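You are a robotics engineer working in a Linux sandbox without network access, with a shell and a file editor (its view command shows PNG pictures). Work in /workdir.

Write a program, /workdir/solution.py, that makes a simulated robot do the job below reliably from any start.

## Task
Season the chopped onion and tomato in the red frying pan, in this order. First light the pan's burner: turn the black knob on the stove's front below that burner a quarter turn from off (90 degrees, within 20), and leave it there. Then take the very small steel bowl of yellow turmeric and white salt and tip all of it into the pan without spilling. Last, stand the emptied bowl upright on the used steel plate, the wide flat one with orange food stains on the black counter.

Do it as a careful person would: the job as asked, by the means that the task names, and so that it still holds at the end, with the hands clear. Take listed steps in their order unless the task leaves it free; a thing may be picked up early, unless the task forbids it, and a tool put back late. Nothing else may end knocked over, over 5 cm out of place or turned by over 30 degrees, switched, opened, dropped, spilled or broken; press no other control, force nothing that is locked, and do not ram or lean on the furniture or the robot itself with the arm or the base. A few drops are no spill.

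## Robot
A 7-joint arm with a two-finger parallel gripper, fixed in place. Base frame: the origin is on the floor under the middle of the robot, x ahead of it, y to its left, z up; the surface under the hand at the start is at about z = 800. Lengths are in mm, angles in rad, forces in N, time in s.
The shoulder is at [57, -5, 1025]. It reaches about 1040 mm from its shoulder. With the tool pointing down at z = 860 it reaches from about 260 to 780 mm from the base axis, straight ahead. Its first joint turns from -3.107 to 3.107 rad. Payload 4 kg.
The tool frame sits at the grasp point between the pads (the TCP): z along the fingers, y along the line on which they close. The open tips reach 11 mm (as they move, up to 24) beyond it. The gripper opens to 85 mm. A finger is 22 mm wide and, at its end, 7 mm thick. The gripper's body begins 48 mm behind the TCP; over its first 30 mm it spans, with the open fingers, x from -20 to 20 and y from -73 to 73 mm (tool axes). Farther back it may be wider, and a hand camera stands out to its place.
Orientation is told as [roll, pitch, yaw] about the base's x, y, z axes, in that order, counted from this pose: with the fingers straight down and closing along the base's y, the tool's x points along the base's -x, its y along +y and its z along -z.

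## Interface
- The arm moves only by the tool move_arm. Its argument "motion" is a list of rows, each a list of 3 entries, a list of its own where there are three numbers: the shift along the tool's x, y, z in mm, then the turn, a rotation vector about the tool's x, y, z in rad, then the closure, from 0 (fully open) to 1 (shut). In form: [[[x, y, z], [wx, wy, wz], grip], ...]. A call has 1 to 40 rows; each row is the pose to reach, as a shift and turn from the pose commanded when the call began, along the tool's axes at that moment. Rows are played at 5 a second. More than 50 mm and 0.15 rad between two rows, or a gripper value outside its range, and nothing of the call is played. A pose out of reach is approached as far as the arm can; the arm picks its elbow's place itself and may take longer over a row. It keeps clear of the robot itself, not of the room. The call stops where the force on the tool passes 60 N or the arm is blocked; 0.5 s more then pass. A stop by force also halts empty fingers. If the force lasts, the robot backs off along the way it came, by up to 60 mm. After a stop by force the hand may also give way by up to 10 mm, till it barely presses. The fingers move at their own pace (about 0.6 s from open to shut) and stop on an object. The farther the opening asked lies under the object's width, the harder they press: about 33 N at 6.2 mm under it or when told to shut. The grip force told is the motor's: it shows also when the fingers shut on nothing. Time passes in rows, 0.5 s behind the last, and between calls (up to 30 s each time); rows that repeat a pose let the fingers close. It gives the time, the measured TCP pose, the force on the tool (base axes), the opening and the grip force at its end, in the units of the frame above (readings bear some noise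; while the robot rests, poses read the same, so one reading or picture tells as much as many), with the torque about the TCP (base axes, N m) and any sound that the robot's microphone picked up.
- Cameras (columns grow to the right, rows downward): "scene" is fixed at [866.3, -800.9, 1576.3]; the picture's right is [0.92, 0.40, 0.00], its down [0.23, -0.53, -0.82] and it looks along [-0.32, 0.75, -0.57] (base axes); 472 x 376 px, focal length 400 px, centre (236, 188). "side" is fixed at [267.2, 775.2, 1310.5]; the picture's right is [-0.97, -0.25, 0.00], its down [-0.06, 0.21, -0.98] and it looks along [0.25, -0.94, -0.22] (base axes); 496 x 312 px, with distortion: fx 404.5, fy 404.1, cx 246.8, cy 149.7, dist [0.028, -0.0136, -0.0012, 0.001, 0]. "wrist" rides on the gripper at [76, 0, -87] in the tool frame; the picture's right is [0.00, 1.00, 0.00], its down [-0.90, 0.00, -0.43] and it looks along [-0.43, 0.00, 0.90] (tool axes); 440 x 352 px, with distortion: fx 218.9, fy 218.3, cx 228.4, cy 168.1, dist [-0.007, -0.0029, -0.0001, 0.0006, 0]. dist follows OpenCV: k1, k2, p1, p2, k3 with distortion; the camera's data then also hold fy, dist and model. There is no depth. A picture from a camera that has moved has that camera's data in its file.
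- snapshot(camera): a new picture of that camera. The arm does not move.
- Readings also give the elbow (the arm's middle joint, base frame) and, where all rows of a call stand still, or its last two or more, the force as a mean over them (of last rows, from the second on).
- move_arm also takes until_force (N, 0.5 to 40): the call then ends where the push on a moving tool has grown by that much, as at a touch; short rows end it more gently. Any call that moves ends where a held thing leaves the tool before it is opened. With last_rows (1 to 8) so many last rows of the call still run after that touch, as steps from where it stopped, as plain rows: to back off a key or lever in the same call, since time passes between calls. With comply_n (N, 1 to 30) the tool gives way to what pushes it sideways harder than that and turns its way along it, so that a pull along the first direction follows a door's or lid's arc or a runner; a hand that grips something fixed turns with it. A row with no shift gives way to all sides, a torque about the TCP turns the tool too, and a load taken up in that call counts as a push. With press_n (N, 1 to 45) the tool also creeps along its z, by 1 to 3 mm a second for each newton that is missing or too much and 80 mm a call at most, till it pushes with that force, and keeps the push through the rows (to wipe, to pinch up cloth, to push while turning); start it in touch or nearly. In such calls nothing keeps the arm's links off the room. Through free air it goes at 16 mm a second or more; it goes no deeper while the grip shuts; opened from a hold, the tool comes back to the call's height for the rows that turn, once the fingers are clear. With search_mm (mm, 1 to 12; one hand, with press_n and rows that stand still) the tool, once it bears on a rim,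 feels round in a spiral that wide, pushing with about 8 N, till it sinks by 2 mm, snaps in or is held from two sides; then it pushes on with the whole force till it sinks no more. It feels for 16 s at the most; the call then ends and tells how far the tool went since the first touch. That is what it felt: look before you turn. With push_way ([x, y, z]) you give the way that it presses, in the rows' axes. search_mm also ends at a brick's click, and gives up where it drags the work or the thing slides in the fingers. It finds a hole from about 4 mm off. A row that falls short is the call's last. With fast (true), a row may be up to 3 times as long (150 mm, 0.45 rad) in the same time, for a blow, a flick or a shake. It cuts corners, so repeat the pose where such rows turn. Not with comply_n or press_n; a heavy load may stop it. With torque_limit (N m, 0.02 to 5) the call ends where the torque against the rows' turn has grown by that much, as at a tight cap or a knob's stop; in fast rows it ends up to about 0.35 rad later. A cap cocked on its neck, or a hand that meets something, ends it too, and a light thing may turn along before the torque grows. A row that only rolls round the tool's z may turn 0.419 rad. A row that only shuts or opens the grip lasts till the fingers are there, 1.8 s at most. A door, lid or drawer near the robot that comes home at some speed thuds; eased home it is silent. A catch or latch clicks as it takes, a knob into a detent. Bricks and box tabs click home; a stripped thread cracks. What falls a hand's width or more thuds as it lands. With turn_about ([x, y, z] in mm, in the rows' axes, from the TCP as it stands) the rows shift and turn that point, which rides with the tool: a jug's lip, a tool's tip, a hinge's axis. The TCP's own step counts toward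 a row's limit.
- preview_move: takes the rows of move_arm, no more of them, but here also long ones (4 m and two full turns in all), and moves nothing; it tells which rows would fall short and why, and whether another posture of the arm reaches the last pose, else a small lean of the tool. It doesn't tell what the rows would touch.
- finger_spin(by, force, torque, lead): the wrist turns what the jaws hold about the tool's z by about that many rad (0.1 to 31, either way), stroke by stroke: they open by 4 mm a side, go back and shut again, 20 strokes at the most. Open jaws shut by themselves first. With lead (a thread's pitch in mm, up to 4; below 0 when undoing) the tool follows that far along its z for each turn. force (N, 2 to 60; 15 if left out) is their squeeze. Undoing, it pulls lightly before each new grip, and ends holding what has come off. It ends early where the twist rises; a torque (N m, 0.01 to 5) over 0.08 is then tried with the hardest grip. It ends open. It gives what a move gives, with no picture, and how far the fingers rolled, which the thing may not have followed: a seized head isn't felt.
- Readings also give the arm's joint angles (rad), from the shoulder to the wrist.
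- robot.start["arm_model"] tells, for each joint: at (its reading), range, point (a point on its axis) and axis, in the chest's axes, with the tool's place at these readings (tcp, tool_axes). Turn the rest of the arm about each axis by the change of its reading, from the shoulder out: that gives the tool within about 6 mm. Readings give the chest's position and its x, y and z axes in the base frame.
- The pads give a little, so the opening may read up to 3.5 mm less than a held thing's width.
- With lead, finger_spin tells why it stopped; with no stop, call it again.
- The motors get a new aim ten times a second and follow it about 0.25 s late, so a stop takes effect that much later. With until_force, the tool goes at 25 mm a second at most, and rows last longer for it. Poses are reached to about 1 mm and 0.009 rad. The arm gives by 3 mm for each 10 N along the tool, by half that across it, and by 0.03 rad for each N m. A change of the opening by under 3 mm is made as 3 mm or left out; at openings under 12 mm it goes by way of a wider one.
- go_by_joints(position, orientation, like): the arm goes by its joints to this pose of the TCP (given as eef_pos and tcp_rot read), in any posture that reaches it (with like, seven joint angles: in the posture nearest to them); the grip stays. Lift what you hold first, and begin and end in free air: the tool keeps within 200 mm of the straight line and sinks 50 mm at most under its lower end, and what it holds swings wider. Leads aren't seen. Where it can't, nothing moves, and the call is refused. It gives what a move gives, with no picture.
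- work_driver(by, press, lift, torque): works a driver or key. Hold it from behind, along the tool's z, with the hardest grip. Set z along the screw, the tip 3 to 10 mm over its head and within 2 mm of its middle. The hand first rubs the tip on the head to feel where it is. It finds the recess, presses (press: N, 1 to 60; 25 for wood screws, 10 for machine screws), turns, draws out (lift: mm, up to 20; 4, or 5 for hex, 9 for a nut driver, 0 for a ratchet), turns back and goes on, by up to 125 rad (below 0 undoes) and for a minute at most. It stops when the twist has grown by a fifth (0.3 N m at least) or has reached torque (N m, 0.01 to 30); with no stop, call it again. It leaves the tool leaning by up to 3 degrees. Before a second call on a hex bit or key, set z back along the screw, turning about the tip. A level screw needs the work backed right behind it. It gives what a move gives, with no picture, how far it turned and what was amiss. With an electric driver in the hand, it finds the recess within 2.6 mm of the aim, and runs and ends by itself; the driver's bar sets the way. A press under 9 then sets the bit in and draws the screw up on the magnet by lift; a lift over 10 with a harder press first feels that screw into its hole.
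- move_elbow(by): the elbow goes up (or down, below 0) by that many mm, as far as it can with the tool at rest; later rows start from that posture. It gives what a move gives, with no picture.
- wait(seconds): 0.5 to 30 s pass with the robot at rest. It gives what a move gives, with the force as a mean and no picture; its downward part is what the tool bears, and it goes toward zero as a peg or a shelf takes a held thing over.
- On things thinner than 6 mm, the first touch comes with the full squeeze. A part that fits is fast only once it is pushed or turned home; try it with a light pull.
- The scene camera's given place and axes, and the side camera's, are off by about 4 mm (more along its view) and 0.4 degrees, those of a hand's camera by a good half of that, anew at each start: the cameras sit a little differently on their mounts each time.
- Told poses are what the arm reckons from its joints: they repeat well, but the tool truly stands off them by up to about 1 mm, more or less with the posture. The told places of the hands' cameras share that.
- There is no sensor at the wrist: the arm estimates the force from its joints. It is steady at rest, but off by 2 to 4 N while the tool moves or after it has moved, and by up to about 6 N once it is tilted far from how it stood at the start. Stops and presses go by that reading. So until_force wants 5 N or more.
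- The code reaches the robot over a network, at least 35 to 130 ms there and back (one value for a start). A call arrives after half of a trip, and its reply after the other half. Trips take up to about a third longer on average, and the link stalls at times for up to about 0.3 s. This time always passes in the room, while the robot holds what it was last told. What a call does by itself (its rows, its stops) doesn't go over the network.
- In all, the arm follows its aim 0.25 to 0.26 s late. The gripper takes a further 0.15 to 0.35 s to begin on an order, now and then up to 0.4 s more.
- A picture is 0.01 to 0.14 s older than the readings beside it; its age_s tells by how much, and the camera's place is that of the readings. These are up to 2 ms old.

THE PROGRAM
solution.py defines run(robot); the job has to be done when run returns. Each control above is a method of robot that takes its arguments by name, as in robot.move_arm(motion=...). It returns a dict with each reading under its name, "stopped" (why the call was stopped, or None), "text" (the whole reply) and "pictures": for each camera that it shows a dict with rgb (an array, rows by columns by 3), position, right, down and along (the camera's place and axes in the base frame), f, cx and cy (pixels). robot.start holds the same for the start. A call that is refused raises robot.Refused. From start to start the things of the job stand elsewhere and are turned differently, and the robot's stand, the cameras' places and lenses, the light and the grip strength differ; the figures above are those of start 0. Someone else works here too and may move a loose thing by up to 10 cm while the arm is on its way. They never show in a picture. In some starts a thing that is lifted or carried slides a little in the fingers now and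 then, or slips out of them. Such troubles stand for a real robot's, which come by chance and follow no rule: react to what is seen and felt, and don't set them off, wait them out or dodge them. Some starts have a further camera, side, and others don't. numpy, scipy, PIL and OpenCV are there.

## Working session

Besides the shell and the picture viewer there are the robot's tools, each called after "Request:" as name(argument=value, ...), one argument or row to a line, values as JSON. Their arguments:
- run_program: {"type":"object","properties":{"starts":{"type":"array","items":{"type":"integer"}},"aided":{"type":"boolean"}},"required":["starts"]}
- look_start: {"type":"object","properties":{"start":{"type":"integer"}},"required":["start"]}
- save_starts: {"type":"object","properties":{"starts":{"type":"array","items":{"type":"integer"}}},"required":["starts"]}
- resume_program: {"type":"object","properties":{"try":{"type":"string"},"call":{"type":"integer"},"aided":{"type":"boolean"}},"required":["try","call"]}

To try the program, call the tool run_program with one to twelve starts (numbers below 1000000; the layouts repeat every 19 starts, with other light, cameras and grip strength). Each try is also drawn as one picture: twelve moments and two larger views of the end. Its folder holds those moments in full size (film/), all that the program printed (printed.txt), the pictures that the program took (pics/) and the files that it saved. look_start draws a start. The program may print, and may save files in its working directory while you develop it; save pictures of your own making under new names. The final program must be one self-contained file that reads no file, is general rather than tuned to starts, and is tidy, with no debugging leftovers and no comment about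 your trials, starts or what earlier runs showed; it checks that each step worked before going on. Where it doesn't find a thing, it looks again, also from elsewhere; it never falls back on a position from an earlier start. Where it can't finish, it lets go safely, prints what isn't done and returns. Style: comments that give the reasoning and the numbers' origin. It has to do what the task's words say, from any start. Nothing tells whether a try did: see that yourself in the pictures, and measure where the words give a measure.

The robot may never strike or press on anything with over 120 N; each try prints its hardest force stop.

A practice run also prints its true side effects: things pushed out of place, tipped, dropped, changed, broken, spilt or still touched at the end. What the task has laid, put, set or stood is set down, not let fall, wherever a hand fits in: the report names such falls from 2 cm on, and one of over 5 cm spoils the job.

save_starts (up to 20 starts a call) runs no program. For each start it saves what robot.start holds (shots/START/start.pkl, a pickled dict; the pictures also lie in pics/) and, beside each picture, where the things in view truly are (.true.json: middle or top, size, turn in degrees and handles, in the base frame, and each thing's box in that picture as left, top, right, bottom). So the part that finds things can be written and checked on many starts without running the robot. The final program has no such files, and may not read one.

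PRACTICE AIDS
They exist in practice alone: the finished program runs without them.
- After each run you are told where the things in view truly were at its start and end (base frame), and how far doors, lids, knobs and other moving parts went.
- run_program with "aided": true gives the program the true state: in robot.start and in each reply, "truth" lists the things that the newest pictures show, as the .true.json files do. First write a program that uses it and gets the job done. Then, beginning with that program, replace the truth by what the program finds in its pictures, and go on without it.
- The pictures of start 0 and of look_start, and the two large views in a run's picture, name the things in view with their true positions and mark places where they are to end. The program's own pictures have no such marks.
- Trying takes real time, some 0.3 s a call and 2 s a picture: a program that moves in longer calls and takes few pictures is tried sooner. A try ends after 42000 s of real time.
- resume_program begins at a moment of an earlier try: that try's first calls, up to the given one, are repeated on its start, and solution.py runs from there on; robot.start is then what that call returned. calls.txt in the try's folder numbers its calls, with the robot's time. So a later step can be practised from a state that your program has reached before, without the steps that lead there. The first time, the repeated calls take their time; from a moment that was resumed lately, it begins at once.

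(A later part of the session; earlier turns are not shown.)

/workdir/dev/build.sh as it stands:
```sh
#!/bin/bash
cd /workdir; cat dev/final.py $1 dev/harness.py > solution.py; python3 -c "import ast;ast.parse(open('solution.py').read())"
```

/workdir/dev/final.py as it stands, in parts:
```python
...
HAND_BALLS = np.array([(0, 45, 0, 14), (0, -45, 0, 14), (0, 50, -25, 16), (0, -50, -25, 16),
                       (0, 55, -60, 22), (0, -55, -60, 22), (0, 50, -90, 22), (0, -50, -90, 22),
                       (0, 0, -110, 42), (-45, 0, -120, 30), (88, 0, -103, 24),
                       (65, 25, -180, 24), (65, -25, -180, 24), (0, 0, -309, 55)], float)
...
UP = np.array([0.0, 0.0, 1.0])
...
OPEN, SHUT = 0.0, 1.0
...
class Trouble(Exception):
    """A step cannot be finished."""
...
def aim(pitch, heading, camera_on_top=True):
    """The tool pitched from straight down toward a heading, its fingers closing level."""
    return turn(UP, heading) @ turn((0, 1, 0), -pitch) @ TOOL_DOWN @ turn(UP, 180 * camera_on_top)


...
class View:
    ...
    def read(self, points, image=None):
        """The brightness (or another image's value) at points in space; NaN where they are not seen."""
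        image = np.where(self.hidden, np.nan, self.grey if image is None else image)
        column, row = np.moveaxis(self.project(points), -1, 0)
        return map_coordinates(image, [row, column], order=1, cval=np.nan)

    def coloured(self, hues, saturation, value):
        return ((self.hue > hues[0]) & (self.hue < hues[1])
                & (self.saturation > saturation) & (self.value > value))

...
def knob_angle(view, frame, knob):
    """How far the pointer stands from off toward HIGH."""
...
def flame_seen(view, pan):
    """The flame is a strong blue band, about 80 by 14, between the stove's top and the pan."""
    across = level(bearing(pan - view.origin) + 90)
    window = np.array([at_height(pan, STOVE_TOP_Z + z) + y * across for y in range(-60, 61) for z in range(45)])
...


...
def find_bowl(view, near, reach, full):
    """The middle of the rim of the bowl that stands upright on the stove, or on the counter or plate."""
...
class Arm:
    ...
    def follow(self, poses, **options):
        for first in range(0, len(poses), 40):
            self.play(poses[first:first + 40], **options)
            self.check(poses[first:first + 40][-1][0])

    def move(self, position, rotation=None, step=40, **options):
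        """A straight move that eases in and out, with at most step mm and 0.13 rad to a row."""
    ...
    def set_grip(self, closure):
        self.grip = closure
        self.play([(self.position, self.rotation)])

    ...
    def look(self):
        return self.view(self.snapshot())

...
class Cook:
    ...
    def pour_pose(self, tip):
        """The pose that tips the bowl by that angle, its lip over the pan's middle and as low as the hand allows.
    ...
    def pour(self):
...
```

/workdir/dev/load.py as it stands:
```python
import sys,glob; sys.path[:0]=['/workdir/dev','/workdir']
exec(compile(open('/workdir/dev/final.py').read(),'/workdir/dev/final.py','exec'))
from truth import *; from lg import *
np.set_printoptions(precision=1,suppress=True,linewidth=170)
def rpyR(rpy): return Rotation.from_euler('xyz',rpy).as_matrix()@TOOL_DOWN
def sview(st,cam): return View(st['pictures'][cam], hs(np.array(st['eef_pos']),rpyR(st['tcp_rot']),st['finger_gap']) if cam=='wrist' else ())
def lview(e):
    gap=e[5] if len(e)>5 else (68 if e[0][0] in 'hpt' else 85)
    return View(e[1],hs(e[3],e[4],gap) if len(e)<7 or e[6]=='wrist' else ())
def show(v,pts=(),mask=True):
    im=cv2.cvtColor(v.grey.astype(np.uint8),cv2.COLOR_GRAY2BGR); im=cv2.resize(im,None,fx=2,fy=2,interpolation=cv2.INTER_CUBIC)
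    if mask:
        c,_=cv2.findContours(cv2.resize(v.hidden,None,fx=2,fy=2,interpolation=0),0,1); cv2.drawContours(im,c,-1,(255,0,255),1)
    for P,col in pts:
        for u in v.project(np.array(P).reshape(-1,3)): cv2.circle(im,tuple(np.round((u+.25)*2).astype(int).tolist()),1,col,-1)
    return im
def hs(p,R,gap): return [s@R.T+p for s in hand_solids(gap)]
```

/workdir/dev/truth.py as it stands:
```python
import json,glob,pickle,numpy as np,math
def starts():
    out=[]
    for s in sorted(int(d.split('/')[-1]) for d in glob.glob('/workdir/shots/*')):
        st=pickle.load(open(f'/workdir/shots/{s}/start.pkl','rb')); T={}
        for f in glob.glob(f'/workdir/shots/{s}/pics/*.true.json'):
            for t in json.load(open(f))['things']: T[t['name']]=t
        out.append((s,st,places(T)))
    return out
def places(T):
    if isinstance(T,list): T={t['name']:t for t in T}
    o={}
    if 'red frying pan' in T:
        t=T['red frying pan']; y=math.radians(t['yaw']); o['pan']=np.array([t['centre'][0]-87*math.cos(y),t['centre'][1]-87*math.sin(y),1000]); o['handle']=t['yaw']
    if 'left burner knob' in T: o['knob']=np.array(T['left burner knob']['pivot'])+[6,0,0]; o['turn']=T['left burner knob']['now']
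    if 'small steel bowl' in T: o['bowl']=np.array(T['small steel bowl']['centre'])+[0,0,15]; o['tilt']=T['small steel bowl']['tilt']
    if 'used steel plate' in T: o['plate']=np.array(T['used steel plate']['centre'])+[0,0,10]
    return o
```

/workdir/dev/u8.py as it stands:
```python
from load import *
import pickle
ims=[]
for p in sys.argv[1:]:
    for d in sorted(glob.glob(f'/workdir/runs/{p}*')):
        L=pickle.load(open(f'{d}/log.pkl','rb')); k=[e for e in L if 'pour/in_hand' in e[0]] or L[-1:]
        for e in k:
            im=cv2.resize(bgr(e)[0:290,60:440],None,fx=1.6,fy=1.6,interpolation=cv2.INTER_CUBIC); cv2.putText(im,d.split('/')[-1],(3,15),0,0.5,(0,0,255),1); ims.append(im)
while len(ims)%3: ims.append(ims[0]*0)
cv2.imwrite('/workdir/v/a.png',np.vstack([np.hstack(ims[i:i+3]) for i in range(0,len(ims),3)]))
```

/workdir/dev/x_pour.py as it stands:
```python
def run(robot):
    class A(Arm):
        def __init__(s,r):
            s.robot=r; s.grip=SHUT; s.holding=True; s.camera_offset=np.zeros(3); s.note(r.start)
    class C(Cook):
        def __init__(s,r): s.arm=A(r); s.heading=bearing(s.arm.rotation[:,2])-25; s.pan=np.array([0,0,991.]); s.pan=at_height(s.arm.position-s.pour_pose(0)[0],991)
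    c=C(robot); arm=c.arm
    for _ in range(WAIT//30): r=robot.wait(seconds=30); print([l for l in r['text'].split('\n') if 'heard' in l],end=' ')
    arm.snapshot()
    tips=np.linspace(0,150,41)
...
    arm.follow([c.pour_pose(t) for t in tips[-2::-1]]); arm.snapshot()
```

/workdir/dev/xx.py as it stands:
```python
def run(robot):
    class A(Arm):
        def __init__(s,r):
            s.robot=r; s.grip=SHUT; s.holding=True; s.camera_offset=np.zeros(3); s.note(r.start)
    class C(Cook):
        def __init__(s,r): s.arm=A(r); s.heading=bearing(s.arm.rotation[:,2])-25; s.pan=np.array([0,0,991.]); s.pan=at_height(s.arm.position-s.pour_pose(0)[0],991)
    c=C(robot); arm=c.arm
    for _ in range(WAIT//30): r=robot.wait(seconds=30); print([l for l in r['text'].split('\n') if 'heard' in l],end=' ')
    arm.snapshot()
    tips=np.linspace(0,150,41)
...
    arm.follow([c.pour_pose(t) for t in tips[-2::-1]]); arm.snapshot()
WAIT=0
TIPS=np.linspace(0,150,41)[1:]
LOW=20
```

View /workdir/v/a.png

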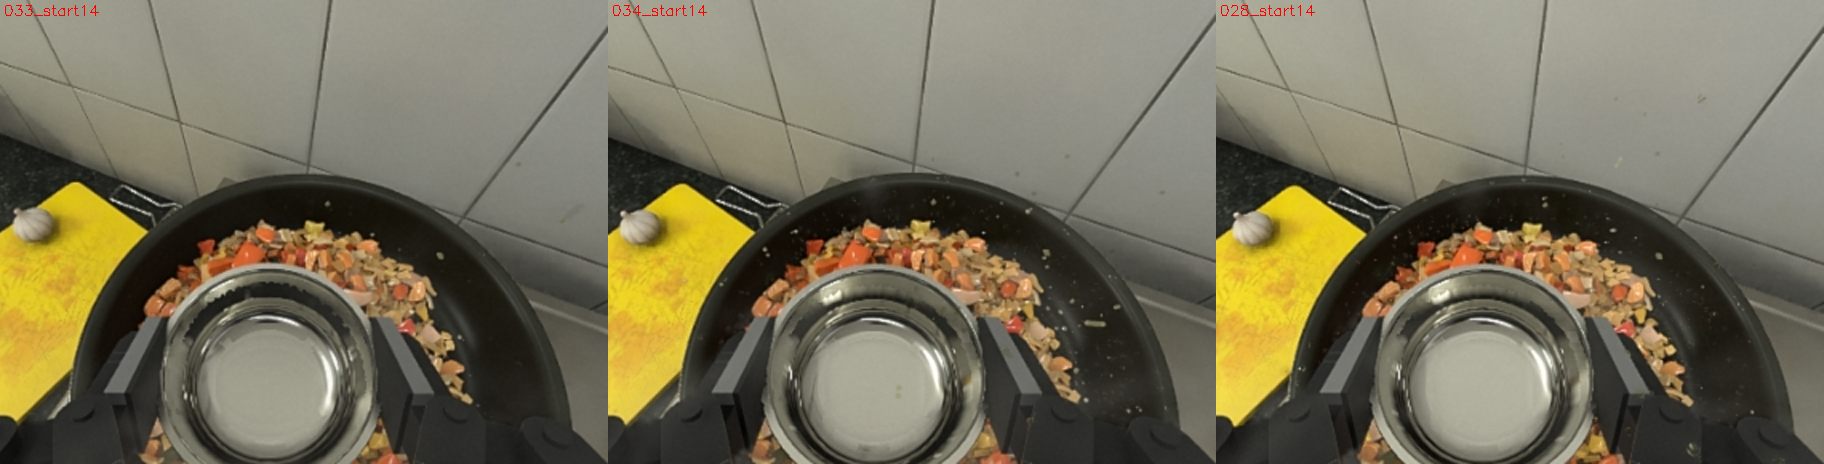

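```bash
cd /workdir
python3 - <<'E'
s=open('/workdir/dev/x_pour.py').read()
s=s.replace("arm.follow([c.pour_pose(t) for t in TIPS])","arm.follow([(c.pour_pose(t)[0]-LOW*UP*np.interp(t,[0,45,70,108,120],[0,0,1,1,0]),c.pour_pose(t)[1]) for t in TIPS])")
open('/workdir/dev/x_pour.py','w').write(s)
E
cat > dev/xp.sh <<'E'
cd /workdir; (cat dev/x_pour.py; echo "WAIT=$1"; echo "TIPS=${2:-np.linspace(0,150,41)[1:]}"; echo "LOW=${3:-0}") > dev/xx.py; dev/build.sh dev/xx.py
E
cat > dev/u2.py <<'E'
from load import *
class C(Cook):
    def __init__(s): s.pan=np.array([0,0,991.]); s.heading=0
c=C()
for t in (60,75,90,105,115):
    p,R=c.pour_pose(t); B=HAND_BALLS[:,:3]@R.T+p; low=B[:,2]-HAND_BALLS[:,3]-991; r=np.linalg.norm(B[:,:2],axis=1)+HAND_BALLS[:,3]
    print(t,round(p[2]),[(int(i),round(low[i]),round(r[i])) for i in np.argsort(low)[:6]])
E
cd dev; python3 u2.py; bash xp.sh 0 "" 20
```

```text
60 1055 [(0, 25, 49), (2, 41, 68), (4, 61, 97), (1, 75, 61), (6, 89, 109), (3, 97, 54)]
75 1057 [(0, 24, 49), (2, 38, 68), (4, 55, 99), (1, 80, 52), (6, 81, 114), (3, 100, 42)]
90 1058 [(0, 24, 48), (2, 34, 69), (4, 47, 103), (10, 69, 157), (6, 69, 122), (1, 82, 48)]
105 1057 [(0, 24, 49), (2, 30, 71), (10, 33, 168), (4, 37, 107), (6, 54, 130), (11, 67, 223)]
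115 1071 [(10, 24, 170), (0, 40, 49), (2, 43, 72), (4, 45, 109), (11, 52, 230), (6, 58, 134)]
```

Request:
resume_program(
  try="028_start14",
  call=57,
)

```text
start 14: the program ran to its end; ended at 126 s after 4 calls; force stops 0; side effects: spice cup is still touched; picture: runs/035_start14/film.png
truly, at the start (base frame, mm): left burner knob middle [607.0, 50.0, 868.0], turned to 0.0 degrees (shut 0.0, open 180.0); small steel bowl middle [671.0, -66.0, 933.0], turned -90.0 degrees; red frying pan middle [699.0, 96.0, 978.0], turned 155.0 degrees; used steel plate middle [303.0, -252.0, 811.0], turned -78.0 degrees
truly, at the end (base frame, mm): left burner knob middle [607.0, 50.0, 868.0], turned to 86.7 degrees (shut 0.0, open 180.0); small steel bowl middle [747.0, 72.0, 1041.0], turned -91.0 degrees; red frying pan middle [699.0, 96.0, 978.0], turned 155.0 degrees; used steel plate middle [303.0, -252.0, 811.0], turned -78.0 degrees; pan support middle [776.0, 54.0, 932.0], turned -90.0 degrees; ginger grater middle [922.0, 304.0, 802.0], turned -93.0 degrees; steel pot lid middle [774.0, -307.0, 1074.0], turned -90.0 degrees; black cooking pot middle [774.0, -307.0, 1002.0], turned -20.0 degrees; pan support middle [776.0, -290.0, 932.0], turned -90.0 degrees; yellow chopping board middle [750.0, 374.0, 804.0], turned -102.0 degrees; serving spoon middle [520.0, -200.0, 811.0], turned 86.0 degrees; chilli middle [680.0, 400.0, 816.0], turned -20.0 degrees; right burner knob middle [607.0, -294.0, 868.0], turned to 0.0 degrees (shut 0.0, open 180.0); garlic bulb middle [830.0, 425.0, 830.0], turned -90.0 degrees; chilli middle [695.0, 435.0, 816.0], turned -14.0 degrees
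truly, parts that move: left burner knob turns from 0 (shut) to 180 (open) degrees: 0 at the start, 0 to 86.7 on the way, 86.7 at the end; right burner knob turns from 0 (shut) to 180 (open) degrees: 0 at the start, 0 to 0 on the way, 0 at the end
```

```bash
cd /workdir/dev; bash xp.sh 0 "np.r_[np.linspace(0,75,21)[1:],np.arange(76.5,120,1.5),np.linspace(120,150,9)]" 20
```

```text
(no output)
```

Request:
resume_program(
  try="028_start14",
  call=57,
)

```text
start 14: the program ran to its end; ended at 131 s after 5 calls; force stops 0; side effects: spice cup is still touched; picture: runs/036_start14/film.png
truly, at the start (base frame, mm): left burner knob middle [607.0, 50.0, 868.0], turned to 0.0 degrees (shut 0.0, open 180.0); small steel bowl middle [671.0, -66.0, 933.0], turned -90.0 degrees; red frying pan middle [699.0, 96.0, 978.0], turned 155.0 degrees; used steel plate middle [303.0, -252.0, 811.0], turned -78.0 degrees
truly, at the end (base frame, mm): left burner knob middle [607.0, 50.0, 868.0], turned to 86.7 degrees (shut 0.0, open 180.0); small steel bowl middle [747.0, 72.0, 1041.0], turned -91.0 degrees; red frying pan middle [699.0, 96.0, 978.0], turned 155.0 degrees; used steel plate middle [303.0, -252.0, 811.0], turned -78.0 degrees; pan support middle [776.0, 54.0, 932.0], turned -90.0 degrees; ginger grater middle [922.0, 304.0, 802.0], turned -93.0 degrees; steel pot lid middle [774.0, -307.0, 1074.0], turned -90.0 degrees; black cooking pot middle [774.0, -307.0, 1002.0], turned -20.0 degrees; pan support middle [776.0, -290.0, 932.0], turned -90.0 degrees; yellow chopping board middle [750.0, 374.0, 804.0], turned -102.0 degrees; serving spoon middle [520.0, -200.0, 811.0], turned 86.0 degrees; chilli middle [680.0, 400.0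, 816.0], turned -20.0 degrees; right burner knob middle [607.0, -294.0, 868.0], turned to 0.0 degrees (shut 0.0, open 180.0); garlic bulb middle [830.0, 425.0, 830.0], turned -90.0 degrees; chilli middle [695.0, 435.0, 816.0], turned -14.0 degrees
truly, parts that move: left burner knob turns from 0 (shut) to 180 (open) degrees: 0 at the start, 0 to 86.7 on the way, 86.7 at the end; right burner knob turns from 0 (shut) to 180 (open) degrees: 0 at the start, 0 to 0 on the way, 0 at the end
```

```bash
cd /workdir/dev; python3 u8.py 030 035 036
```

```text
(no output)
```

View /workdir/v/a.png

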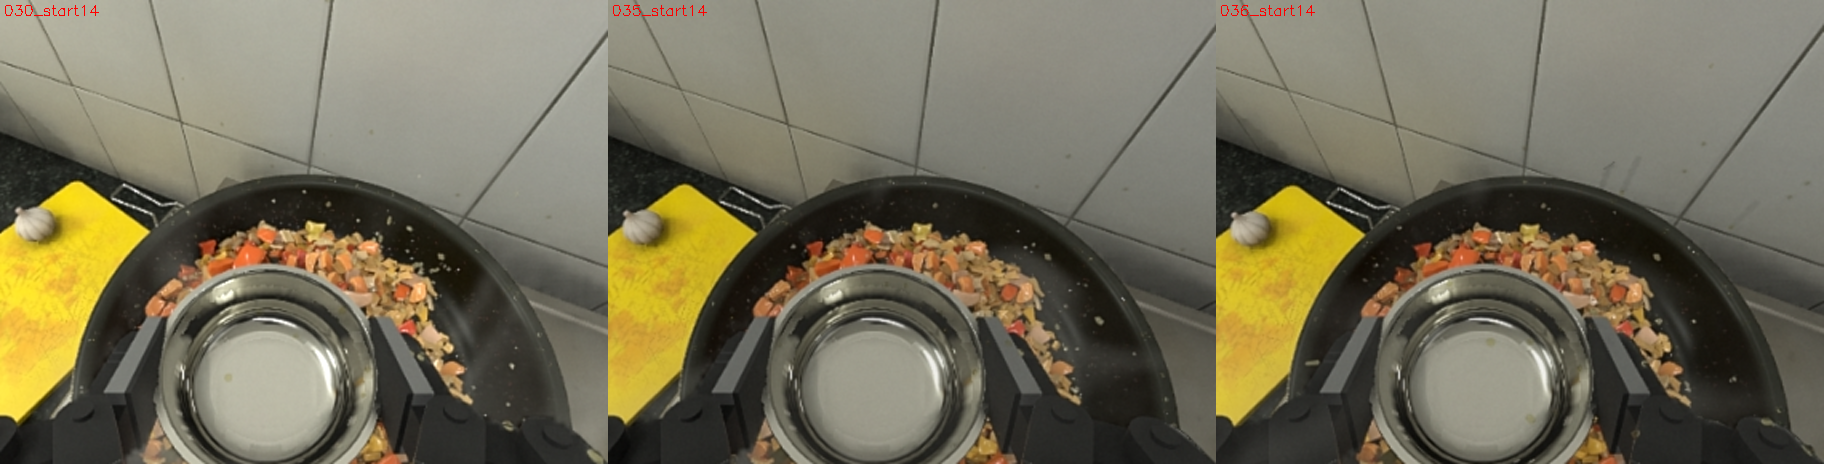

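```bash
cd /workdir && cp dev/final.py solution.py
sed -n '/^class Cook/,$p' dev/final.py; python3 - <<'E'
import ast,re
s=open('/workdir/dev/final.py').read(); t=ast.parse(s)
names=[n.name for n in ast.walk(t) if isinstance(n,(ast.FunctionDef,ast.ClassDef))]+[x.id for n in t.body if isinstance(n,ast.Assign) for x in ast.walk(n.targets[0]) if isinstance(x,ast.Name)]
print('unused:',[n for n in names if len(re.findall(r'\b'+n+r'\b',s))<2], 'lines',s.count('\n'), 'longest',max(map(len,s.split('\n'))))
E
```

```text
class Cook:
    """The job's steps, and what has been found out so far."""

    # The bowl is held across its rim with the tool pitched 55 degrees. So the fingers stay off what it
    # stands on, the camera looks into it, and a roll of the wrist tips it.
    BOWL_PITCH = 55
    # On the stove the tool is slanted by this much, which swings the hand's body away from the pan's handle.
    SLANT = 25
    # Rolled 3 degrees short of level, the hand's lower link is still clear of the counter.
    QUARTER_TURN = 87
    # The offset and pitch from which the camera sees both the knob's pointer and the flame.
    FACING_KNOB = (-85, 0, 35), 46

    def __init__(self, robot):
        self.arm = Arm(robot)
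        self.pan = self.frame = self.heading = self.knob = self.plate = None
        self.bowl = None            # the middle of its rim, where it last stood
        self.bowl_heading = None    # the tool's heading there
        self.lit = self.poured = self.placed = False

    # ---- looking about

    def look_from_above(self, place, heading):
        """A view from 1200 high, over all that stands on the counter. The camera looks 13 degrees ahead of down."""
        self.arm.travel(at_height(place, COUNTER_Z + 400), aim(38, heading), CAMERA_ON_TOP)
        return self.arm.look()

    def sweep(self, finder, name):
        """Look for a thing with the fixed cameras, then with the hand's along the counter."""
        if (place := self.arm.from_the_room(finder)) is not None:
            return place
        for reach, heading in ((520, 0), (480, -35), (480, 35), (420, -70), (420, 70)):
            if (place := finder(self.look_from_above(reach * level(heading), heading))) is not None:
                return place
        raise Trouble(f"the {name} was not found")

    def survey(self):
        """Find the pan and the way that the stove faces. Gives the view from above."""
        rough = self.sweep(find_pan, "frying pan")
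        for back, left in ((250, -50), (190, 0), (280, 60)):
            view = self.look_from_above(rough + turn(UP, bearing(rough)) @ (-back, left, 0), bearing(rough))
            self.pan = find_pan(view)
            if self.pan is not None:
                self.heading = stove_heading(view, self.pan)
                self.frame = turn(UP, self.heading)
                return view
        raise Trouble("the frying pan was not found from close by")

    # ---- the burner

    def before_knob(self, offset, pitch, heading, posture, hop=1.6):
        """Go to an offset (in, left, up) from the knob. Only beneath the hand does the camera face the knob."""
        self.arm.travel(self.knob + self.frame @ offset, aim(pitch, self.heading + heading, False), posture, hop)

    def light_burner(self):
        arm = self.arm
        from_above = self.survey()
        self.knob = at_height(self.pan - BURNER_DEPTH * level(self.heading), KNOB_Z)
        high = (-150, -60, 280), 35, 15, CAMERA_BENEATH     # the heading keeps the last joint off its limit
        self.before_knob(*high)
        # From here the black fingers stand out against the wall.
        picture = arm.snapshot()
        arm.camera_offset = camera_offset(View(picture), arm.position, arm.rotation, arm.gap)
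        views = [arm.view(picture)]

        # The handle juts out at the height of the hand, which is 146 wide. Go down on its far side.
        handle = self.frame.T @ level(handle_heading([from_above, views[0]], self.pan))
        if handle[0] < 0 and abs(handle[1]) < 0.2:
            raise Trouble("the pan's handle hangs over the knob")
        middle = (-110, -math.copysign(40, handle[1]), 90), 42, 5, AT_THE_KNOB
        reach = 130     # under half of the 344 to the other burner's knob
        for stop in (middle, (*self.FACING_KNOB, 0, AT_THE_KNOB), None):
            knob = find_knob(views[-2:], self.frame, self.knob, reach)
            if knob is not None:
                self.knob, reach = knob, 15
            if stop:
                self.before_knob(*stop, hop=0.6)
                views.append(arm.look())

        self.lit = knob is not None and self.ignite(views[-1])
        self.before_knob(*middle)
        self.before_knob(*high, hop=0.6)
        if not self.lit:
            raise Trouble("the burner's knob was not found" if knob is None else "the burner would not light")

    def ignite(self, view):
        """Turn the knob until it shows a quarter turn and the flame burns; failing that, shut the gas off."""
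        for tries_left in (3, 2, 1, 0):
            angle = knob_angle(view, self.frame, self.knob)
            if angle is None:
                raise Trouble("the knob's pointer is not to be seen")
            burning = flame_seen(view, self.pan)
            if burning and abs(angle - 90) < 15:    # the task allows 20, and the reading is good to 3
                return True
            if angle < 10 and (knob := find_knob([view], self.frame, self.knob, 15)) is not None:
                self.knob = knob
            # The spark comes only on the way up from off.
            targets = [0] if not tries_left else [self.QUARTER_TURN] if burning else [0, self.QUARTER_TURN]
            self.turn_knob(min(angle, self.QUARTER_TURN), targets)
            view = self.arm.look()
        return False

    def knob_pose(self, angle, back=0):
        """The hand on the knob's blade (11 thick, from 17 to 34 out of the front), or drawn back from it.

        It comes from above, pitched 55 degrees: flatter, the camera would meet the counter. Drawn back it
        steepens, or the wrist would come too near the shoulder. The fingers' leading corner (-11, 0, 23 in
        the tool frame) goes to the knob's axis, 2 short of the blade's foot.
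        """
        tool = aim(55 - back / 6, 0, False)
        grasp = np.array([-19.0 - back, 0, 2]) - tool @ (-11, 0, 23)
        roll = self.frame @ turn((-1, 0, 0), angle)
        return self.knob + roll @ grasp, roll @ tool

    def beside_knob(self, angle):
        """A pose on the way to or from the knob, raised so that the rolled hand keeps off the counter."""
        position, rotation = self.knob_pose(angle * 2 / 3, 35)
        return position + angle / 3 * UP, rotation

    def turn_knob(self, angle, targets):
        """Take the blade at its present angle, turn it to each target, let go and face the knob again."""
        arm = self.arm
        arm.grip = 0.65 + 0.1 * angle / 90      # 30 to 21 wide: a rolled hand has less room
        if angle > 20:
            arm.move(*self.beside_knob(angle))
        arm.move(*self.knob_pose(angle, 26), step=25)
        arm.move(*self.knob_pose(angle), step=8)
        arm.set_grip(SHUT)
        if 7 < arm.gap < 16:
            # All in one call: a halt just past the spark could put the flame out and leave the gas on.
            angles = [angle]
            for target in targets:
                angles += list(np.linspace(angles[-1], target, math.ceil(abs(target - angles[-1]) / 5) + 1)[1:])
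            arm.play([self.knob_pose(a) for a in angles], base=self.knob_pose(angle))
            # A stop may have cut the turn short, so let go at the angle that was truly reached.
            angle = min(angles, key=lambda a: np.linalg.norm(self.knob_pose(a)[1] - arm.rotation))
        arm.set_grip(0.75)
        arm.move(*self.knob_pose(angle, 26), step=12)
        arm.move(*self.beside_knob(angle), step=25)
        offset, pitch = self.FACING_KNOB
        arm.move(self.knob + self.frame @ offset, aim(pitch, self.heading, False))
        arm.set_grip(OPEN)

    # ---- the bowl

    def reach_heading(self, place):
        """The tool's heading for a bowl at a place."""
        if place[2] > STOVE_TOP_Z:      # slanted toward the pan, so that the hand's body lies away from it
            return self.heading + math.copysign(self.SLANT, (self.frame.T @ (self.pan - place))[1])

        def strain(heading):    # the arm bends freely with its wrist about 450 from the shoulder
            wrist = place - WRIST_LENGTH * aim(self.BOWL_PITCH, heading)[:, 2]
            return abs(np.linalg.norm(wrist - self.arm.chain.shoulder) - 450) + 0.3 * abs(heading - 25)

        return min(bearing(place) + np.arange(0, 125, 5), key=strain)

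    def spot_bowl(self, near):
        """Look for the bowl from above, round the given place first."""
        full = not self.poured
        for offset in ((-40, 0, 0), (-120, -150, 0), (-120, 150, 0), (-220, -300, 0)):
            place = near + self.frame @ offset
            place *= max(1, 420 / apart(place, 0))      # nearer the base the arm would be cramped
            view = self.look_from_above(place, bearing(place))
            if (pan := find_pan(view)) is not None:
                self.pan = pan
            if (bowl := find_bowl(view, place, 300, full)) is not None:
                return bowl
        raise Trouble("the bowl was not found standing upright" + " with its spices" * full)

    def before_bowl(self, back, up, pitch, step):
        along = aim(self.BOWL_PITCH, self.bowl_heading)[:, 2]
        self.arm.move(self.bowl - back * along + up * UP, aim(pitch, self.bowl_heading), step)

    def close_in(self):
        """Bring the open fingers round the bowl in stages. Look at each, and follow the bowl if it has moved."""
        stages = [(70, 90, 35, 40), (50, 0, self.BOWL_PITCH, 25), (4, -2, self.BOWL_PITCH, 10)]
        # The open fingers leave 8 to either side, and a bowl that they shut on off its middle tilts.
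        leeway = [15, 8, 2]
        stage = 0
        for _ in range(3 * TRIES):
            if stage == 0:
                self.bowl_heading = self.reach_heading(self.bowl)
            self.before_bowl(*stages[stage])
            bowl = find_bowl(self.arm.look(), self.bowl, 130, not self.poured)
            if bowl is None or apart(bowl, self.bowl) > leeway[0]:
                while stage > 0:    # back out the way that is known to be free
                    stage -= 1
                    self.before_bowl(*stages[stage])
            elif apart(bowl, self.bowl) < leeway[stage]:
                stage += 1
            if bowl is None:
                raise Trouble("the bowl is no longer where it stood")
            self.bowl = bowl
            if stage == len(stages):
                return
        raise Trouble("the bowl does not stay in its place")

    def in_hand(self, full):
        """A new view, and in it the middle of the held bowl's rim and its axis."""
        view = self.arm.view(self.arm.snapshot(), hide_hand=False)
        return view, find_held_bowl(view, self.arm.position + 4 * self.arm.rotation[:, 2] + 2 * UP, full)

    def take_bowl(self):
        """Grip the bowl, lift it by 30 and see that it sits well."""
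        arm = self.arm
        self.bowl = self.spot_bowl(self.pan - 180 * level(self.heading) if self.bowl is None else self.bowl)
        self.close_in()
        arm.set_grip(SHUT)      # the full force: under a lighter grip the bowl can swing on its rim
        if arm.gap < 55:
            self.release()
            raise Trouble("the fingers missed the bowl")
        arm.holding = True
        arm.move(arm.position + 30 * UP - 12 * level(self.bowl_heading), step=6)
        # The opening tells that the rim is held across its middle, the picture that it has not swung by 30 degrees.
        _, (centre, normal) = self.in_hand(not self.poured)
        if arm.gap < 63 or np.linalg.norm(centre - arm.position) > 18 or normal[2] < 0.85:
            raise Trouble("the bowl sits badly in the fingers")

    def set_down(self):
        """Lower the bowl onto its place till its foot touches, and let go."""
        arm = self.arm
        over = self.bowl - 3 * level(self.bowl_heading)
        arm.move(over + 14 * UP, step=12)
        # The force reading drifts by up to 4 N, so a touch is 6 N, and one that comes early is felt for again.
        for _ in range(3):
            heights = np.arange(arm.position[2] - 2, over[2] - 14, -2.0)
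            arm.play([(at_height(over, z), arm.rotation) for z in heights], until_force=6)
            if arm.position[2] < over[2] + 6:
                break
        self.release()

    def release(self):
        arm = self.arm
        arm.holding = False
        arm.set_grip(OPEN)
        arm.move(arm.position - 50 * arm.rotation[:, 2] + 10 * UP, step=15)

    # ---- pouring

    def pour_pose(self, tip):
        """The pose that tips the bowl by that angle, its lip over the pan's middle and as low as the hand allows.

        The lip lies 40 degrees to the right of the tool's heading, and the heading is kept. So the wrist
        mostly rolls, and the hand stays on the robot's side of the pan, away from the wall.
        """
        heading = self.heading + self.SLANT
        lip = level(heading - 40)
        tipped = turn(np.cross(UP, lip), tip)
        tool = aim(self.BOWL_PITCH, heading)
        tipped = turn(UP, heading - bearing(tipped @ tool[:, 2])) @ tipped
        rotation = tipped @ tool
        lowest = np.min(HAND_BALLS[:, :3] @ rotation[2] - HAND_BALLS[:, 3])
        # The bowl's foot swings 46 round the TCP; the handle stands 20 over the rim.
        height = PAN_RIM_Z + max(64, 24 - lowest)
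        return at_height(self.pan - tipped @ lip * BOWL_RADIUS, height), rotation

    def pour(self):
        arm = self.arm
        arm.move(at_height(arm.position, self.pour_pose(0)[0][2]), step=15)
        # Look once more where the pan is, from beside it and with the bowl out of the way.
        if (pan := find_pan(arm.look())) is not None:
            self.pan = pan
        arm.move(*self.pour_pose(0), step=20)
        # The powder slides between 90 and 120 degrees. The rest, and the shaking, is for grains that cling.
        tips = np.linspace(0, 150, 41)
        for shakes in (3, 6, 9):
            for part in (tips[1:], [144, 150] * shakes + [150] * 3, tips[-2::-1]):
                arm.follow([self.pour_pose(tip) for tip in part])
            view, held = self.in_hand(full=False)
            left = turmeric_left(view, *held)
            if left < 2:    # less than a grain
                break
        self.poured = left < 30
        if not self.poured:
            raise Trouble("some spice stays in the bowl")

    # ---- the plate

    def over_plate(self):
        """Come down over the plate in stages. Look at each, and follow the plate if it has moved."""
        arm = self.arm
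        if apart(arm.position, self.pan) < 230:     # back over the pan's rim before going down
            height = max(arm.position[2], PAN_RIM_Z + 60)
            arm.move(at_height(self.pan - 230 * level(self.heading + self.SLANT), height), step=25)
        if (plate := arm.from_the_room(find_plate)) is not None:
            self.plate = plate
        stages = [(60, 190), (20, 100)]     # back and up from the plate's floor
        stage = 0
        for _ in range(2 * TRIES):
            floor = at_height(self.plate, PLATE_FLOOR_Z)
            heading = self.reach_heading(floor + BOWL_HEIGHT * UP)
            back, up = stages[stage]
            arm.move(floor - back * level(heading) + up * UP, aim(self.BOWL_PITCH, heading), step=25)
            plate = fit_plate(arm.look(), self.plate, 130)
            if plate is None and (plate := arm.from_the_room(find_plate)) is None:
                raise Trouble("the plate is no longer to be seen")
            stage = stage + 1 if apart(plate, self.plate) < 30 else 0
            self.plate = plate
            if stage == len(stages):
                return heading
        raise Trouble("the plate does not stay in its place")

    def stands_on_plate(self):
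        view = self.arm.look()
        bowl, plate = find_bowl(view, self.bowl, 100, False), fit_plate(view, self.plate, 130)
        # The plate's flat floor has a radius of 95, the bowl's foot one of 24.
        return bowl is not None and apart(bowl, self.plate if plate is None else plate) < 65

    def put_on_plate(self):
        arm = self.arm
        self.bowl_heading = self.over_plate()
        self.bowl = at_height(self.plate, PLATE_FLOOR_Z + BOWL_HEIGHT)
        self.set_down()
        seen_close_by = self.stands_on_plate()
        arm.move(arm.position + 100 * UP, aim(40, self.bowl_heading))
        self.placed = seen_close_by or self.stands_on_plate()
        if not self.placed:
            raise Trouble("the bowl is not seen standing on the plate")

    # ---- the steps in their order

    def season(self):
        """Take, pour and place. After trouble let go safely, look anew and go on with what is left to do."""
        arm = self.arm
        self.plate = self.sweep(find_plate, "used plate")
        for _ in range(TRIES):
            try:
                self.take_bowl()
                if not self.poured:
                    self.pour()
                return self.put_on_plate()
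            except Trouble as trouble:
                print(f"Trouble: {trouble}.")
                if isinstance(trouble, Slipped):
                    self.bowl = arm.position
                self.withdraw()
                arm.grip = OPEN
                arm.move(at_height(arm.position, max(arm.position[2], CLEAR_Z)))
        raise Trouble("no tries are left")

    def withdraw(self):
        """After trouble: put a held bowl back where it stood, loosen the hand and draw it clear."""
        arm = self.arm
        if not arm.holding:
            arm.set_grip(min(arm.grip, 0.75))
            arm.move(arm.position - 30 * arm.rotation[:, 2] + 10 * UP, step=12)
            return
        if apart(arm.position, self.bowl) > 30:
            height = max(arm.position[2], CLEAR_Z)
            arm.move(at_height(arm.position, height), step=20)
            arm.move(arm.position, aim(self.BOWL_PITCH, bearing(arm.rotation[:, 2])), step=20)
            arm.move(at_height(self.bowl, height), aim(self.BOWL_PITCH, self.bowl_heading), step=20)
        self.set_down()


def run(robot):
    cook = Cook(robot)
    try:
        cook.light_burner()
        cook.season()
    except (Trouble, robot.Refused) as trouble:
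        print(f"Stopping: {trouble}.")
        try:
            cook.withdraw()
        except (Trouble, robot.Refused) as further:
            print(f"The hand could not be drawn clear: {further}.")
    for done, step in ((cook.lit, "lighting the burner"), (cook.poured, "tipping the spices into the pan"),
                       (cook.placed, "standing the bowl on the plate")):
        print(f"{'Done' if done else 'NOT done'}: {step}.")
unused: ['run'] lines 884 longest 118
```

```bash
cd /workdir && python3 - <<'E'
s=open('dev/final.py').read()
def rep(a,b):
    global s
    assert s.count(a)==1,(s.count(a),a)
    s=s.replace(a,b)
rep("self.ignite(views[-1])","self.ignite()")
rep('''    def ignite(self, view):
''','''    def face_knob(self, left=0):
        offset, pitch = self.FACING_KNOB
        self.arm.move(self.knob + self.frame @ np.add(offset, (0, left, 0)), aim(pitch, self.heading, False))

    def read_knob(self):
        """A new view of the knob and the burner, and the pointer's angle in it."""
        for left in (0, -20, 20):
            self.face_knob(left)
            view = self.arm.look()
            if (angle := knob_angle(view, self.frame, self.knob)) is not None:
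                return view, angle
        raise Trouble("the knob's pointer is not to be seen")

    def ignite(self):
''')
rep('''            angle = knob_angle(view, self.frame, self.knob)
            if angle is None:
                raise Trouble("the knob's pointer is not to be seen")
            burning''','''            view, angle = self.read_knob()
            burning''')
rep('''targets)
            view = self.arm.look()
        return False''','''targets)
        return False''')
rep('''        offset, pitch = self.FACING_KNOB
        arm.move(self.knob + self.frame @ offset, aim(pitch, self.heading, False))
        arm.set_grip(OPEN)''','''        self.face_knob()
        arm.set_grip(OPEN)''')
rep('''        full = not self.poured
        for offset''','''        for offset''')
rep("find_bowl(view, place, 300, full)","find_bowl(view, place, 300, not self.poured)")
rep('''standing upright" + " with its spices" * full)''','''standing upright")''')
rep("        self.poured = left < 30\n","        self.poured = left < 30     # a few grains at most; the whole heap covers about 900\n")
rep('''    return np.nansum(view.read(window, view.coloured((-160, -110), 0.45, 0.35))) > 100''',
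    '''    return np.nansum(view.read(window, view.coloured((-160, -110), 0.45, 0.35))) > 100      # a tenth of it''')
open('dev/final.py','w').write(s)
E
cp dev/final.py solution.py && python3 -c "import solution" && awk 'length>120' solution.py; grep -nE "open\(|pickle|truth|trial|print" solution.py; md5sum solution.py
```

```text
856:                print(f"Trouble: {trouble}.")
885:        print(f"Stopping: {trouble}.")
889:            print(f"The hand could not be drawn clear: {further}.")
892:        print(f"{'Done' if done else 'NOT done'}: {step}.")
4340bea39eecdd5ba4e489b18bd658db  solution.py
```

Request:
run_program(
  starts=[5000,5001,5002,5003,5004,5005,5006,5007,5008,5009],
)

```text
start 5000: the program ran to its end; ended at 126 s after 60 calls; force stops 0; side effects: none; picture: runs/037_start5000/film.png
truly, at the start (base frame, mm): left burner knob middle [657.0, 0.0, 868.0], turned to 0.0 degrees (shut 0.0, open 180.0); small steel bowl middle [721.0, -116.0, 933.0], turned -90.0 degrees; red frying pan middle [749.0, 46.0, 978.0], turned 155.0 degrees; used steel plate middle [364.0, -396.0, 811.0], turned 86.0 degrees
truly, at the end (base frame, mm): left burner knob middle [657.0, 0.0, 868.0], turned to 86.5 degrees (shut 0.0, open 180.0); small steel bowl middle [365.0, -397.0, 819.0], turned -103.0 degrees; red frying pan middle [749.0, 46.0, 978.0], turned 155.0 degrees; used steel plate middle [364.0, -396.0, 811.0], turned 86.0 degrees; sponge middle [560.0, -550.0, 816.0]; right burner knob middle [657.0, -344.0, 868.0], turned to 0.0 degrees (shut 0.0, open 180.0); serving spoon middle [570.0, -250.0, 811.0], turned 86.0 degrees
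truly, parts that move: left burner knob turns from 0 (shut) to 180 (open) degrees: 0 at the start, 0 to 86.5 on the way, 86.5 at the end; right burner knob turns from 0 (shut) to 180 (open) degrees: 0 at the start, 0 to 0 on the way, 0 at the end
Done: lighting the burner.
Done: tipping the spices into the pan.
Done: standing the bowl on the plate.

start 5001: the program ran to its end; ended at 121 s after 60 calls; force stops 0; side effects: none; picture: runs/037_start5001/film.png
truly, at the start (base frame, mm): left burner knob middle [607.0, 0.0, 868.0], turned to 0.0 degrees (shut 0.0, open 180.0); small steel bowl middle [671.0, -116.0, 933.0], turned -90.0 degrees; red frying pan middle [699.0, 46.0, 978.0], turned 155.0 degrees; used steel plate middle [328.0, -334.0, 811.0], turned 173.0 degrees
truly, at the end (base frame, mm): left burner knob middle [607.0, 0.0, 868.0], turned to 87.1 degrees (shut 0.0, open 180.0); small steel bowl middle [328.0, -332.0, 819.0], turned -72.0 degrees; red frying pan middle [699.0, 46.0, 978.0], turned 155.0 degrees; used steel plate middle [328.0, -334.0, 811.0], turned 173.0 degrees; serving spoon middle [520.0, -250.0, 811.0], turned 86.0 degrees; right burner knob middle [607.0, -344.0, 868.0], turned to 0.0 degrees (shut 0.0, open 180.0); sponge middle [510.0, -550.0, 816.0]
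truly, parts that move: left burner knob turns from 0 (shut) to 180 (open) degrees: 0 at the start, 0 to 87.1 on the way, 87.1 at the end; right burner knob turns from 0 (shut) to 180 (open) degrees: 0 at the start, 0 to 0 on the way, 0 at the end
Done: lighting the burner.
Done: tipping the spices into the pan.
Done: standing the bowl on the plate.

start 5002: the program ran to its end; ended at 125 s after 60 calls; force stops 0; side effects: none; picture: runs/037_start5002/film.png
truly, at the start (base frame, mm): left burner knob middle [607.0, 0.0, 868.0], turned to 0.0 degrees (shut 0.0, open 180.0); small steel bowl middle [671.0, -116.0, 933.0], turned -90.0 degrees; red frying pan middle [699.0, 46.0, 978.0], turned 155.0 degrees; used steel plate middle [301.0, -378.0, 811.0], turned -171.0 degrees
truly, at the end (base frame, mm): left burner knob middle [607.0, 0.0, 868.0], turned to 86.5 degrees (shut 0.0, open 180.0); small steel bowl middle [304.0, -383.0, 819.0], turned -95.0 degrees; red frying pan middle [699.0, 46.0, 978.0], turned 155.0 degrees; used steel plate middle [301.0, -378.0, 811.0], turned -171.0 degrees; sponge middle [510.0, -550.0, 816.0]; right burner knob middle [607.0, -344.0, 868.0], turned to 0.0 degrees (shut 0.0, open 180.0); serving spoon middle [520.0, -250.0, 811.0], turned 86.0 degrees
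truly, parts that move: left burner knob turns from 0 (shut) to 180 (open) degrees: 0 at the start, 0 to 86.5 on the way, 86.5 at the end; right burner knob turns from 0 (shut) to 180 (open) degrees: 0 at the start, 0 to 0 on the way, 0 at the end
Done: lighting the burner.
Done: tipping the spices into the pan.
Done: standing the bowl on the plate.

start 5003: the program ran to its end; ended at 126 s after 60 calls; force stops 0; side effects: none; picture: runs/037_start5003/film.png
truly, at the start (base frame, mm): left burner knob middle [607.0, 0.0, 868.0], turned to 0.0 degrees (shut 0.0, open 180.0); small steel bowl middle [671.0, -116.0, 933.0], turned -90.0 degrees; red frying pan middle [699.0, 46.0, 978.0], turned 155.0 degrees; used steel plate middle [304.0, -342.0, 811.0], turned 103.0 degrees; wooden spatula middle [350.0, 71.0, 804.0], turned -90.0 degrees
truly, at the end (base frame, mm): left burner knob middle [607.0, 0.0, 868.0], turned to 86.8 degrees (shut 0.0, open 180.0); small steel bowl middle [306.0, -344.0, 819.0], turned -79.0 degrees; red frying pan middle [699.0, 46.0, 978.0], turned 155.0 degrees; used steel plate middle [304.0, -342.0, 811.0], turned 103.0 degrees; serving spoon middle [520.0, -250.0, 811.0], turned 86.0 degrees; sponge middle [510.0, -550.0, 816.0]; right burner knob middle [607.0, -344.0, 868.0], turned to 0.0 degrees (shut 0.0, open 180.0)
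truly, parts that move: left burner knob turns from 0 (shut) to 180 (open) degrees: 0 at the start, 0 to 86.8 on the way, 86.8 at the end; right burner knob turns from 0 (shut) to 180 (open) degrees: 0 at the start, 0 to 0 on the way, 0 at the end
Done: lighting the burner.
Done: tipping the spices into the pan.
Done: standing the bowl on the plate.

start 5004: the program ran to its end; ended at 122 s after 60 calls; force stops 0; side effects: none; picture: runs/037_start5004/film.png
truly, at the start (base frame, mm): left burner knob middle [607.0, 0.0, 868.0], turned to 0.0 degrees (shut 0.0, open 180.0); small steel bowl middle [671.0, -116.0, 933.0], turned -90.0 degrees; red frying pan middle [699.0, 46.0, 978.0], turned 155.0 degrees; used steel plate middle [291.0, -237.0, 811.0], turned 176.0 degrees
truly, at the end (base frame, mm): left burner knob middle [607.0, 0.0, 868.0], turned to 87.0 degrees (shut 0.0, open 180.0); small steel bowl middle [293.0, -235.0, 819.0], turned -58.0 degrees; red frying pan middle [699.0, 46.0, 978.0], turned 155.0 degrees; used steel plate middle [291.0, -237.0, 811.0], turned 177.0 degrees; serving spoon middle [520.0, -250.0, 811.0], turned 86.0 degrees; right burner knob middle [607.0, -344.0, 868.0], turned to 0.0 degrees (shut 0.0, open 180.0); wooden spatula middle [350.0, 71.0, 804.0], turned -90.0 degrees; sponge middle [510.0, -550.0, 816.0]
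truly, parts that move: left burner knob turns from 0 (shut) to 180 (open) degrees: 0 at the start, 0 to 87 on the way, 87 at the end; right burner knob turns from 0 (shut) to 180 (open) degrees: 0 at the start, 0 to 0 on the way, 0 at the end
Done: lighting the burner.
Done: tipping the spices into the pan.
Done: standing the bowl on the plate.

start 5005: the program ran to its end; ended at 122 s after 60 calls; force stops 0; side effects: none; picture: runs/037_start5005/film.png
truly, at the start (base frame, mm): left burner knob middle [607.0, -50.0, 868.0], turned to 0.0 degrees (shut 0.0, open 180.0); small steel bowl middle [671.0, -166.0, 933.0], turned -90.0 degrees; red frying pan middle [699.0, -4.0, 978.0], turned 155.0 degrees; used steel plate middle [322.0, -462.0, 811.0], turned 87.0 degrees; wooden spatula middle [350.0, 21.0, 804.0], turned -90.0 degrees
truly, at the end (base frame, mm): left burner knob middle [607.0, -50.0, 868.0], turned to 86.6 degrees (shut 0.0, open 180.0); small steel bowl middle [322.0, -462.0, 819.0], turned -119.0 degrees; red frying pan middle [699.0, -4.0, 978.0], turned 155.0 degrees; used steel plate middle [322.0, -462.0, 811.0], turned 87.0 degrees; sponge middle [510.0, -600.0, 816.0]; right burner knob middle [607.0, -394.0, 868.0], turned to -0.0 degrees (shut 0.0, open 180.0); serving spoon middle [520.0, -300.0, 811.0], turned 86.0 degrees
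truly, parts that move: left burner knob turns from 0 (shut) to 180 (open) degrees: 0 at the start, 0 to 86.6 on the way, 86.6 at the end; right burner knob turns from 0 (shut) to 180 (open) degrees: 0 at the start, 0 to 0 on the way, -0 at the end
Done: lighting the burner.
Done: tipping the spices into the pan.
Done: standing the bowl on the plate.

start 5006: the program ran to its end; ended at 126 s after 60 calls; force stops 0; side effects: none; picture: runs/037_start5006/film.png
truly, at the start (base frame, mm): left burner knob middle [657.0, 50.0, 868.0], turned to 0.0 degrees (shut 0.0, open 180.0); small steel bowl middle [721.0, -66.0, 933.0], turned -90.0 degrees; red frying pan middle [749.0, 96.0, 978.0], turned 155.0 degrees; used steel plate middle [387.0, -304.0, 811.0], turned 94.0 degrees
truly, at the end (base frame, mm): left burner knob middle [657.0, 50.0, 868.0], turned to 86.7 degrees (shut 0.0, open 180.0); small steel bowl middle [388.0, -305.0, 819.0], turned -83.0 degrees; red frying pan middle [749.0, 96.0, 978.0], turned 155.0 degrees; used steel plate middle [387.0, -304.0, 811.0], turned 94.0 degrees; sponge middle [560.0, -500.0, 816.0]; right burner knob middle [657.0, -294.0, 868.0], turned to 0.0 degrees (shut 0.0, open 180.0); serving spoon middle [570.0, -200.0, 811.0], turned 86.0 degrees
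truly, parts that move: left burner knob turns from 0 (shut) to 180 (open) degrees: 0 at the start, 0 to 86.7 on the way, 86.7 at the end; right burner knob turns from 0 (shut) to 180 (open) degrees: 0 at the start, 0 to 0 on the way, 0 at the end
Done: lighting the burner.
Done: tipping the spices into the pan.
Done: standing the bowl on the plate.

start 5007: the program ran to its end; ended at 121 s after 60 calls; force stops 0; side effects: none; picture: runs/037_start5007/film.png
truly, at the start (base frame, mm): left burner knob middle [607.0, 0.0, 868.0], turned to 0.0 degrees (shut 0.0, open 180.0); small steel bowl middle [671.0, -116.0, 933.0], turned -90.0 degrees; red frying pan middle [699.0, 46.0, 978.0], turned 155.0 degrees; used steel plate middle [286.0, -227.0, 811.0], turned -91.0 degrees
truly, at the end (base frame, mm): left burner knob middle [607.0, 0.0, 868.0], turned to 87.2 degrees (shut 0.0, open 180.0); small steel bowl middle [293.0, -230.0, 819.0], turned -65.0 degrees; red frying pan middle [699.0, 46.0, 978.0], turned 155.0 degrees; used steel plate middle [286.0, -227.0, 811.0], turned -91.0 degrees; serving spoon middle [520.0, -250.0, 811.0], turned 86.0 degrees; right burner knob middle [607.0, -344.0, 868.0], turned to 0.0 degrees (shut 0.0, open 180.0); wooden spatula middle [350.0, 71.0, 804.0], turned -90.0 degrees; sponge middle [510.0, -550.0, 816.0]
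truly, parts that move: left burner knob turns from 0 (shut) to 180 (open) degrees: 0 at the start, 0 to 87.2 on the way, 87.2 at the end; right burner knob turns from 0 (shut) to 180 (open) degrees: 0 at the start, 0 to 0 on the way, 0 at the end
Done: lighting the burner.
Done: tipping the spices into the pan.
Done: standing the bowl on the plate.

start 5008: the program ran to its end; ended at 127 s after 60 calls; force stops 0; side effects: none; picture: runs/037_start5008/film.png
truly, at the start (base frame, mm): left burner knob middle [607.0, 0.0, 868.0], turned to 0.0 degrees (shut 0.0, open 180.0); small steel bowl middle [671.0, -116.0, 933.0], turned -90.0 degrees; red frying pan middle [699.0, 46.0, 978.0], turned 155.0 degrees; used steel plate middle [301.0, -448.0, 811.0], turned 10.0 degrees
truly, at the end (base frame, mm): left burner knob middle [607.0, 0.0, 868.0], turned to 86.5 degrees (shut 0.0, open 180.0); small steel bowl middle [303.0, -447.0, 819.0], turned -110.0 degrees; red frying pan middle [699.0, 46.0, 978.0], turned 155.0 degrees; used steel plate middle [301.0, -448.0, 811.0], turned 10.0 degrees; sponge middle [510.0, -550.0, 816.0]; right burner knob middle [607.0, -344.0, 868.0], turned to 0.0 degrees (shut 0.0, open 180.0); serving spoon middle [520.0, -250.0, 811.0], turned 86.0 degrees
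truly, parts that move: left burner knob turns from 0 (shut) to 180 (open) degrees: 0 at the start, 0 to 86.5 on the way, 86.5 at the end; right burner knob turns from 0 (shut) to 180 (open) degrees: 0 at the start, 0 to 0 on the way, 0 at the end
Done: lighting the burner.
Done: tipping the spices into the pan.
Done: standing the bowl on the plate.

start 5009: the program ran to its end; ended at 121 s after 60 calls; force stops 0; side effects: none; picture: runs/037_start5009/film.png
truly, at the start (base frame, mm): left burner knob middle [607.0, -50.0, 868.0], turned to 0.0 degrees (shut 0.0, open 180.0); small steel bowl middle [671.0, -166.0, 933.0], turned -90.0 degrees; red frying pan middle [699.0, -4.0, 978.0], turned 155.0 degrees; used steel plate middle [294.0, -380.0, 811.0], turned -87.0 degrees
truly, at the end (base frame, mm): left burner knob middle [607.0, -50.0, 868.0], turned to 86.5 degrees (shut 0.0, open 180.0); small steel bowl middle [294.0, -380.0, 819.0], turned -97.0 degrees; red frying pan middle [699.0, -4.0, 978.0], turned 155.0 degrees; used steel plate middle [294.0, -380.0, 811.0], turned -87.0 degrees; serving spoon middle [520.0, -300.0, 811.0], turned 86.0 degrees; sponge middle [510.0, -600.0, 816.0]; right burner knob middle [607.0, -394.0, 868.0], turned to 0.0 degrees (shut 0.0, open 180.0)
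truly, parts that move: left burner knob turns from 0 (shut) to 180 (open) degrees: 0 at the start, 0 to 86.5 on the way, 86.5 at the end; right burner knob turns from 0 (shut) to 180 (open) degrees: 0 at the start, 0 to 0 on the way, 0 at the end
Done: lighting the burner.
Done: tipping the spices into the pan.
Done: standing the bowl on the plate.
```

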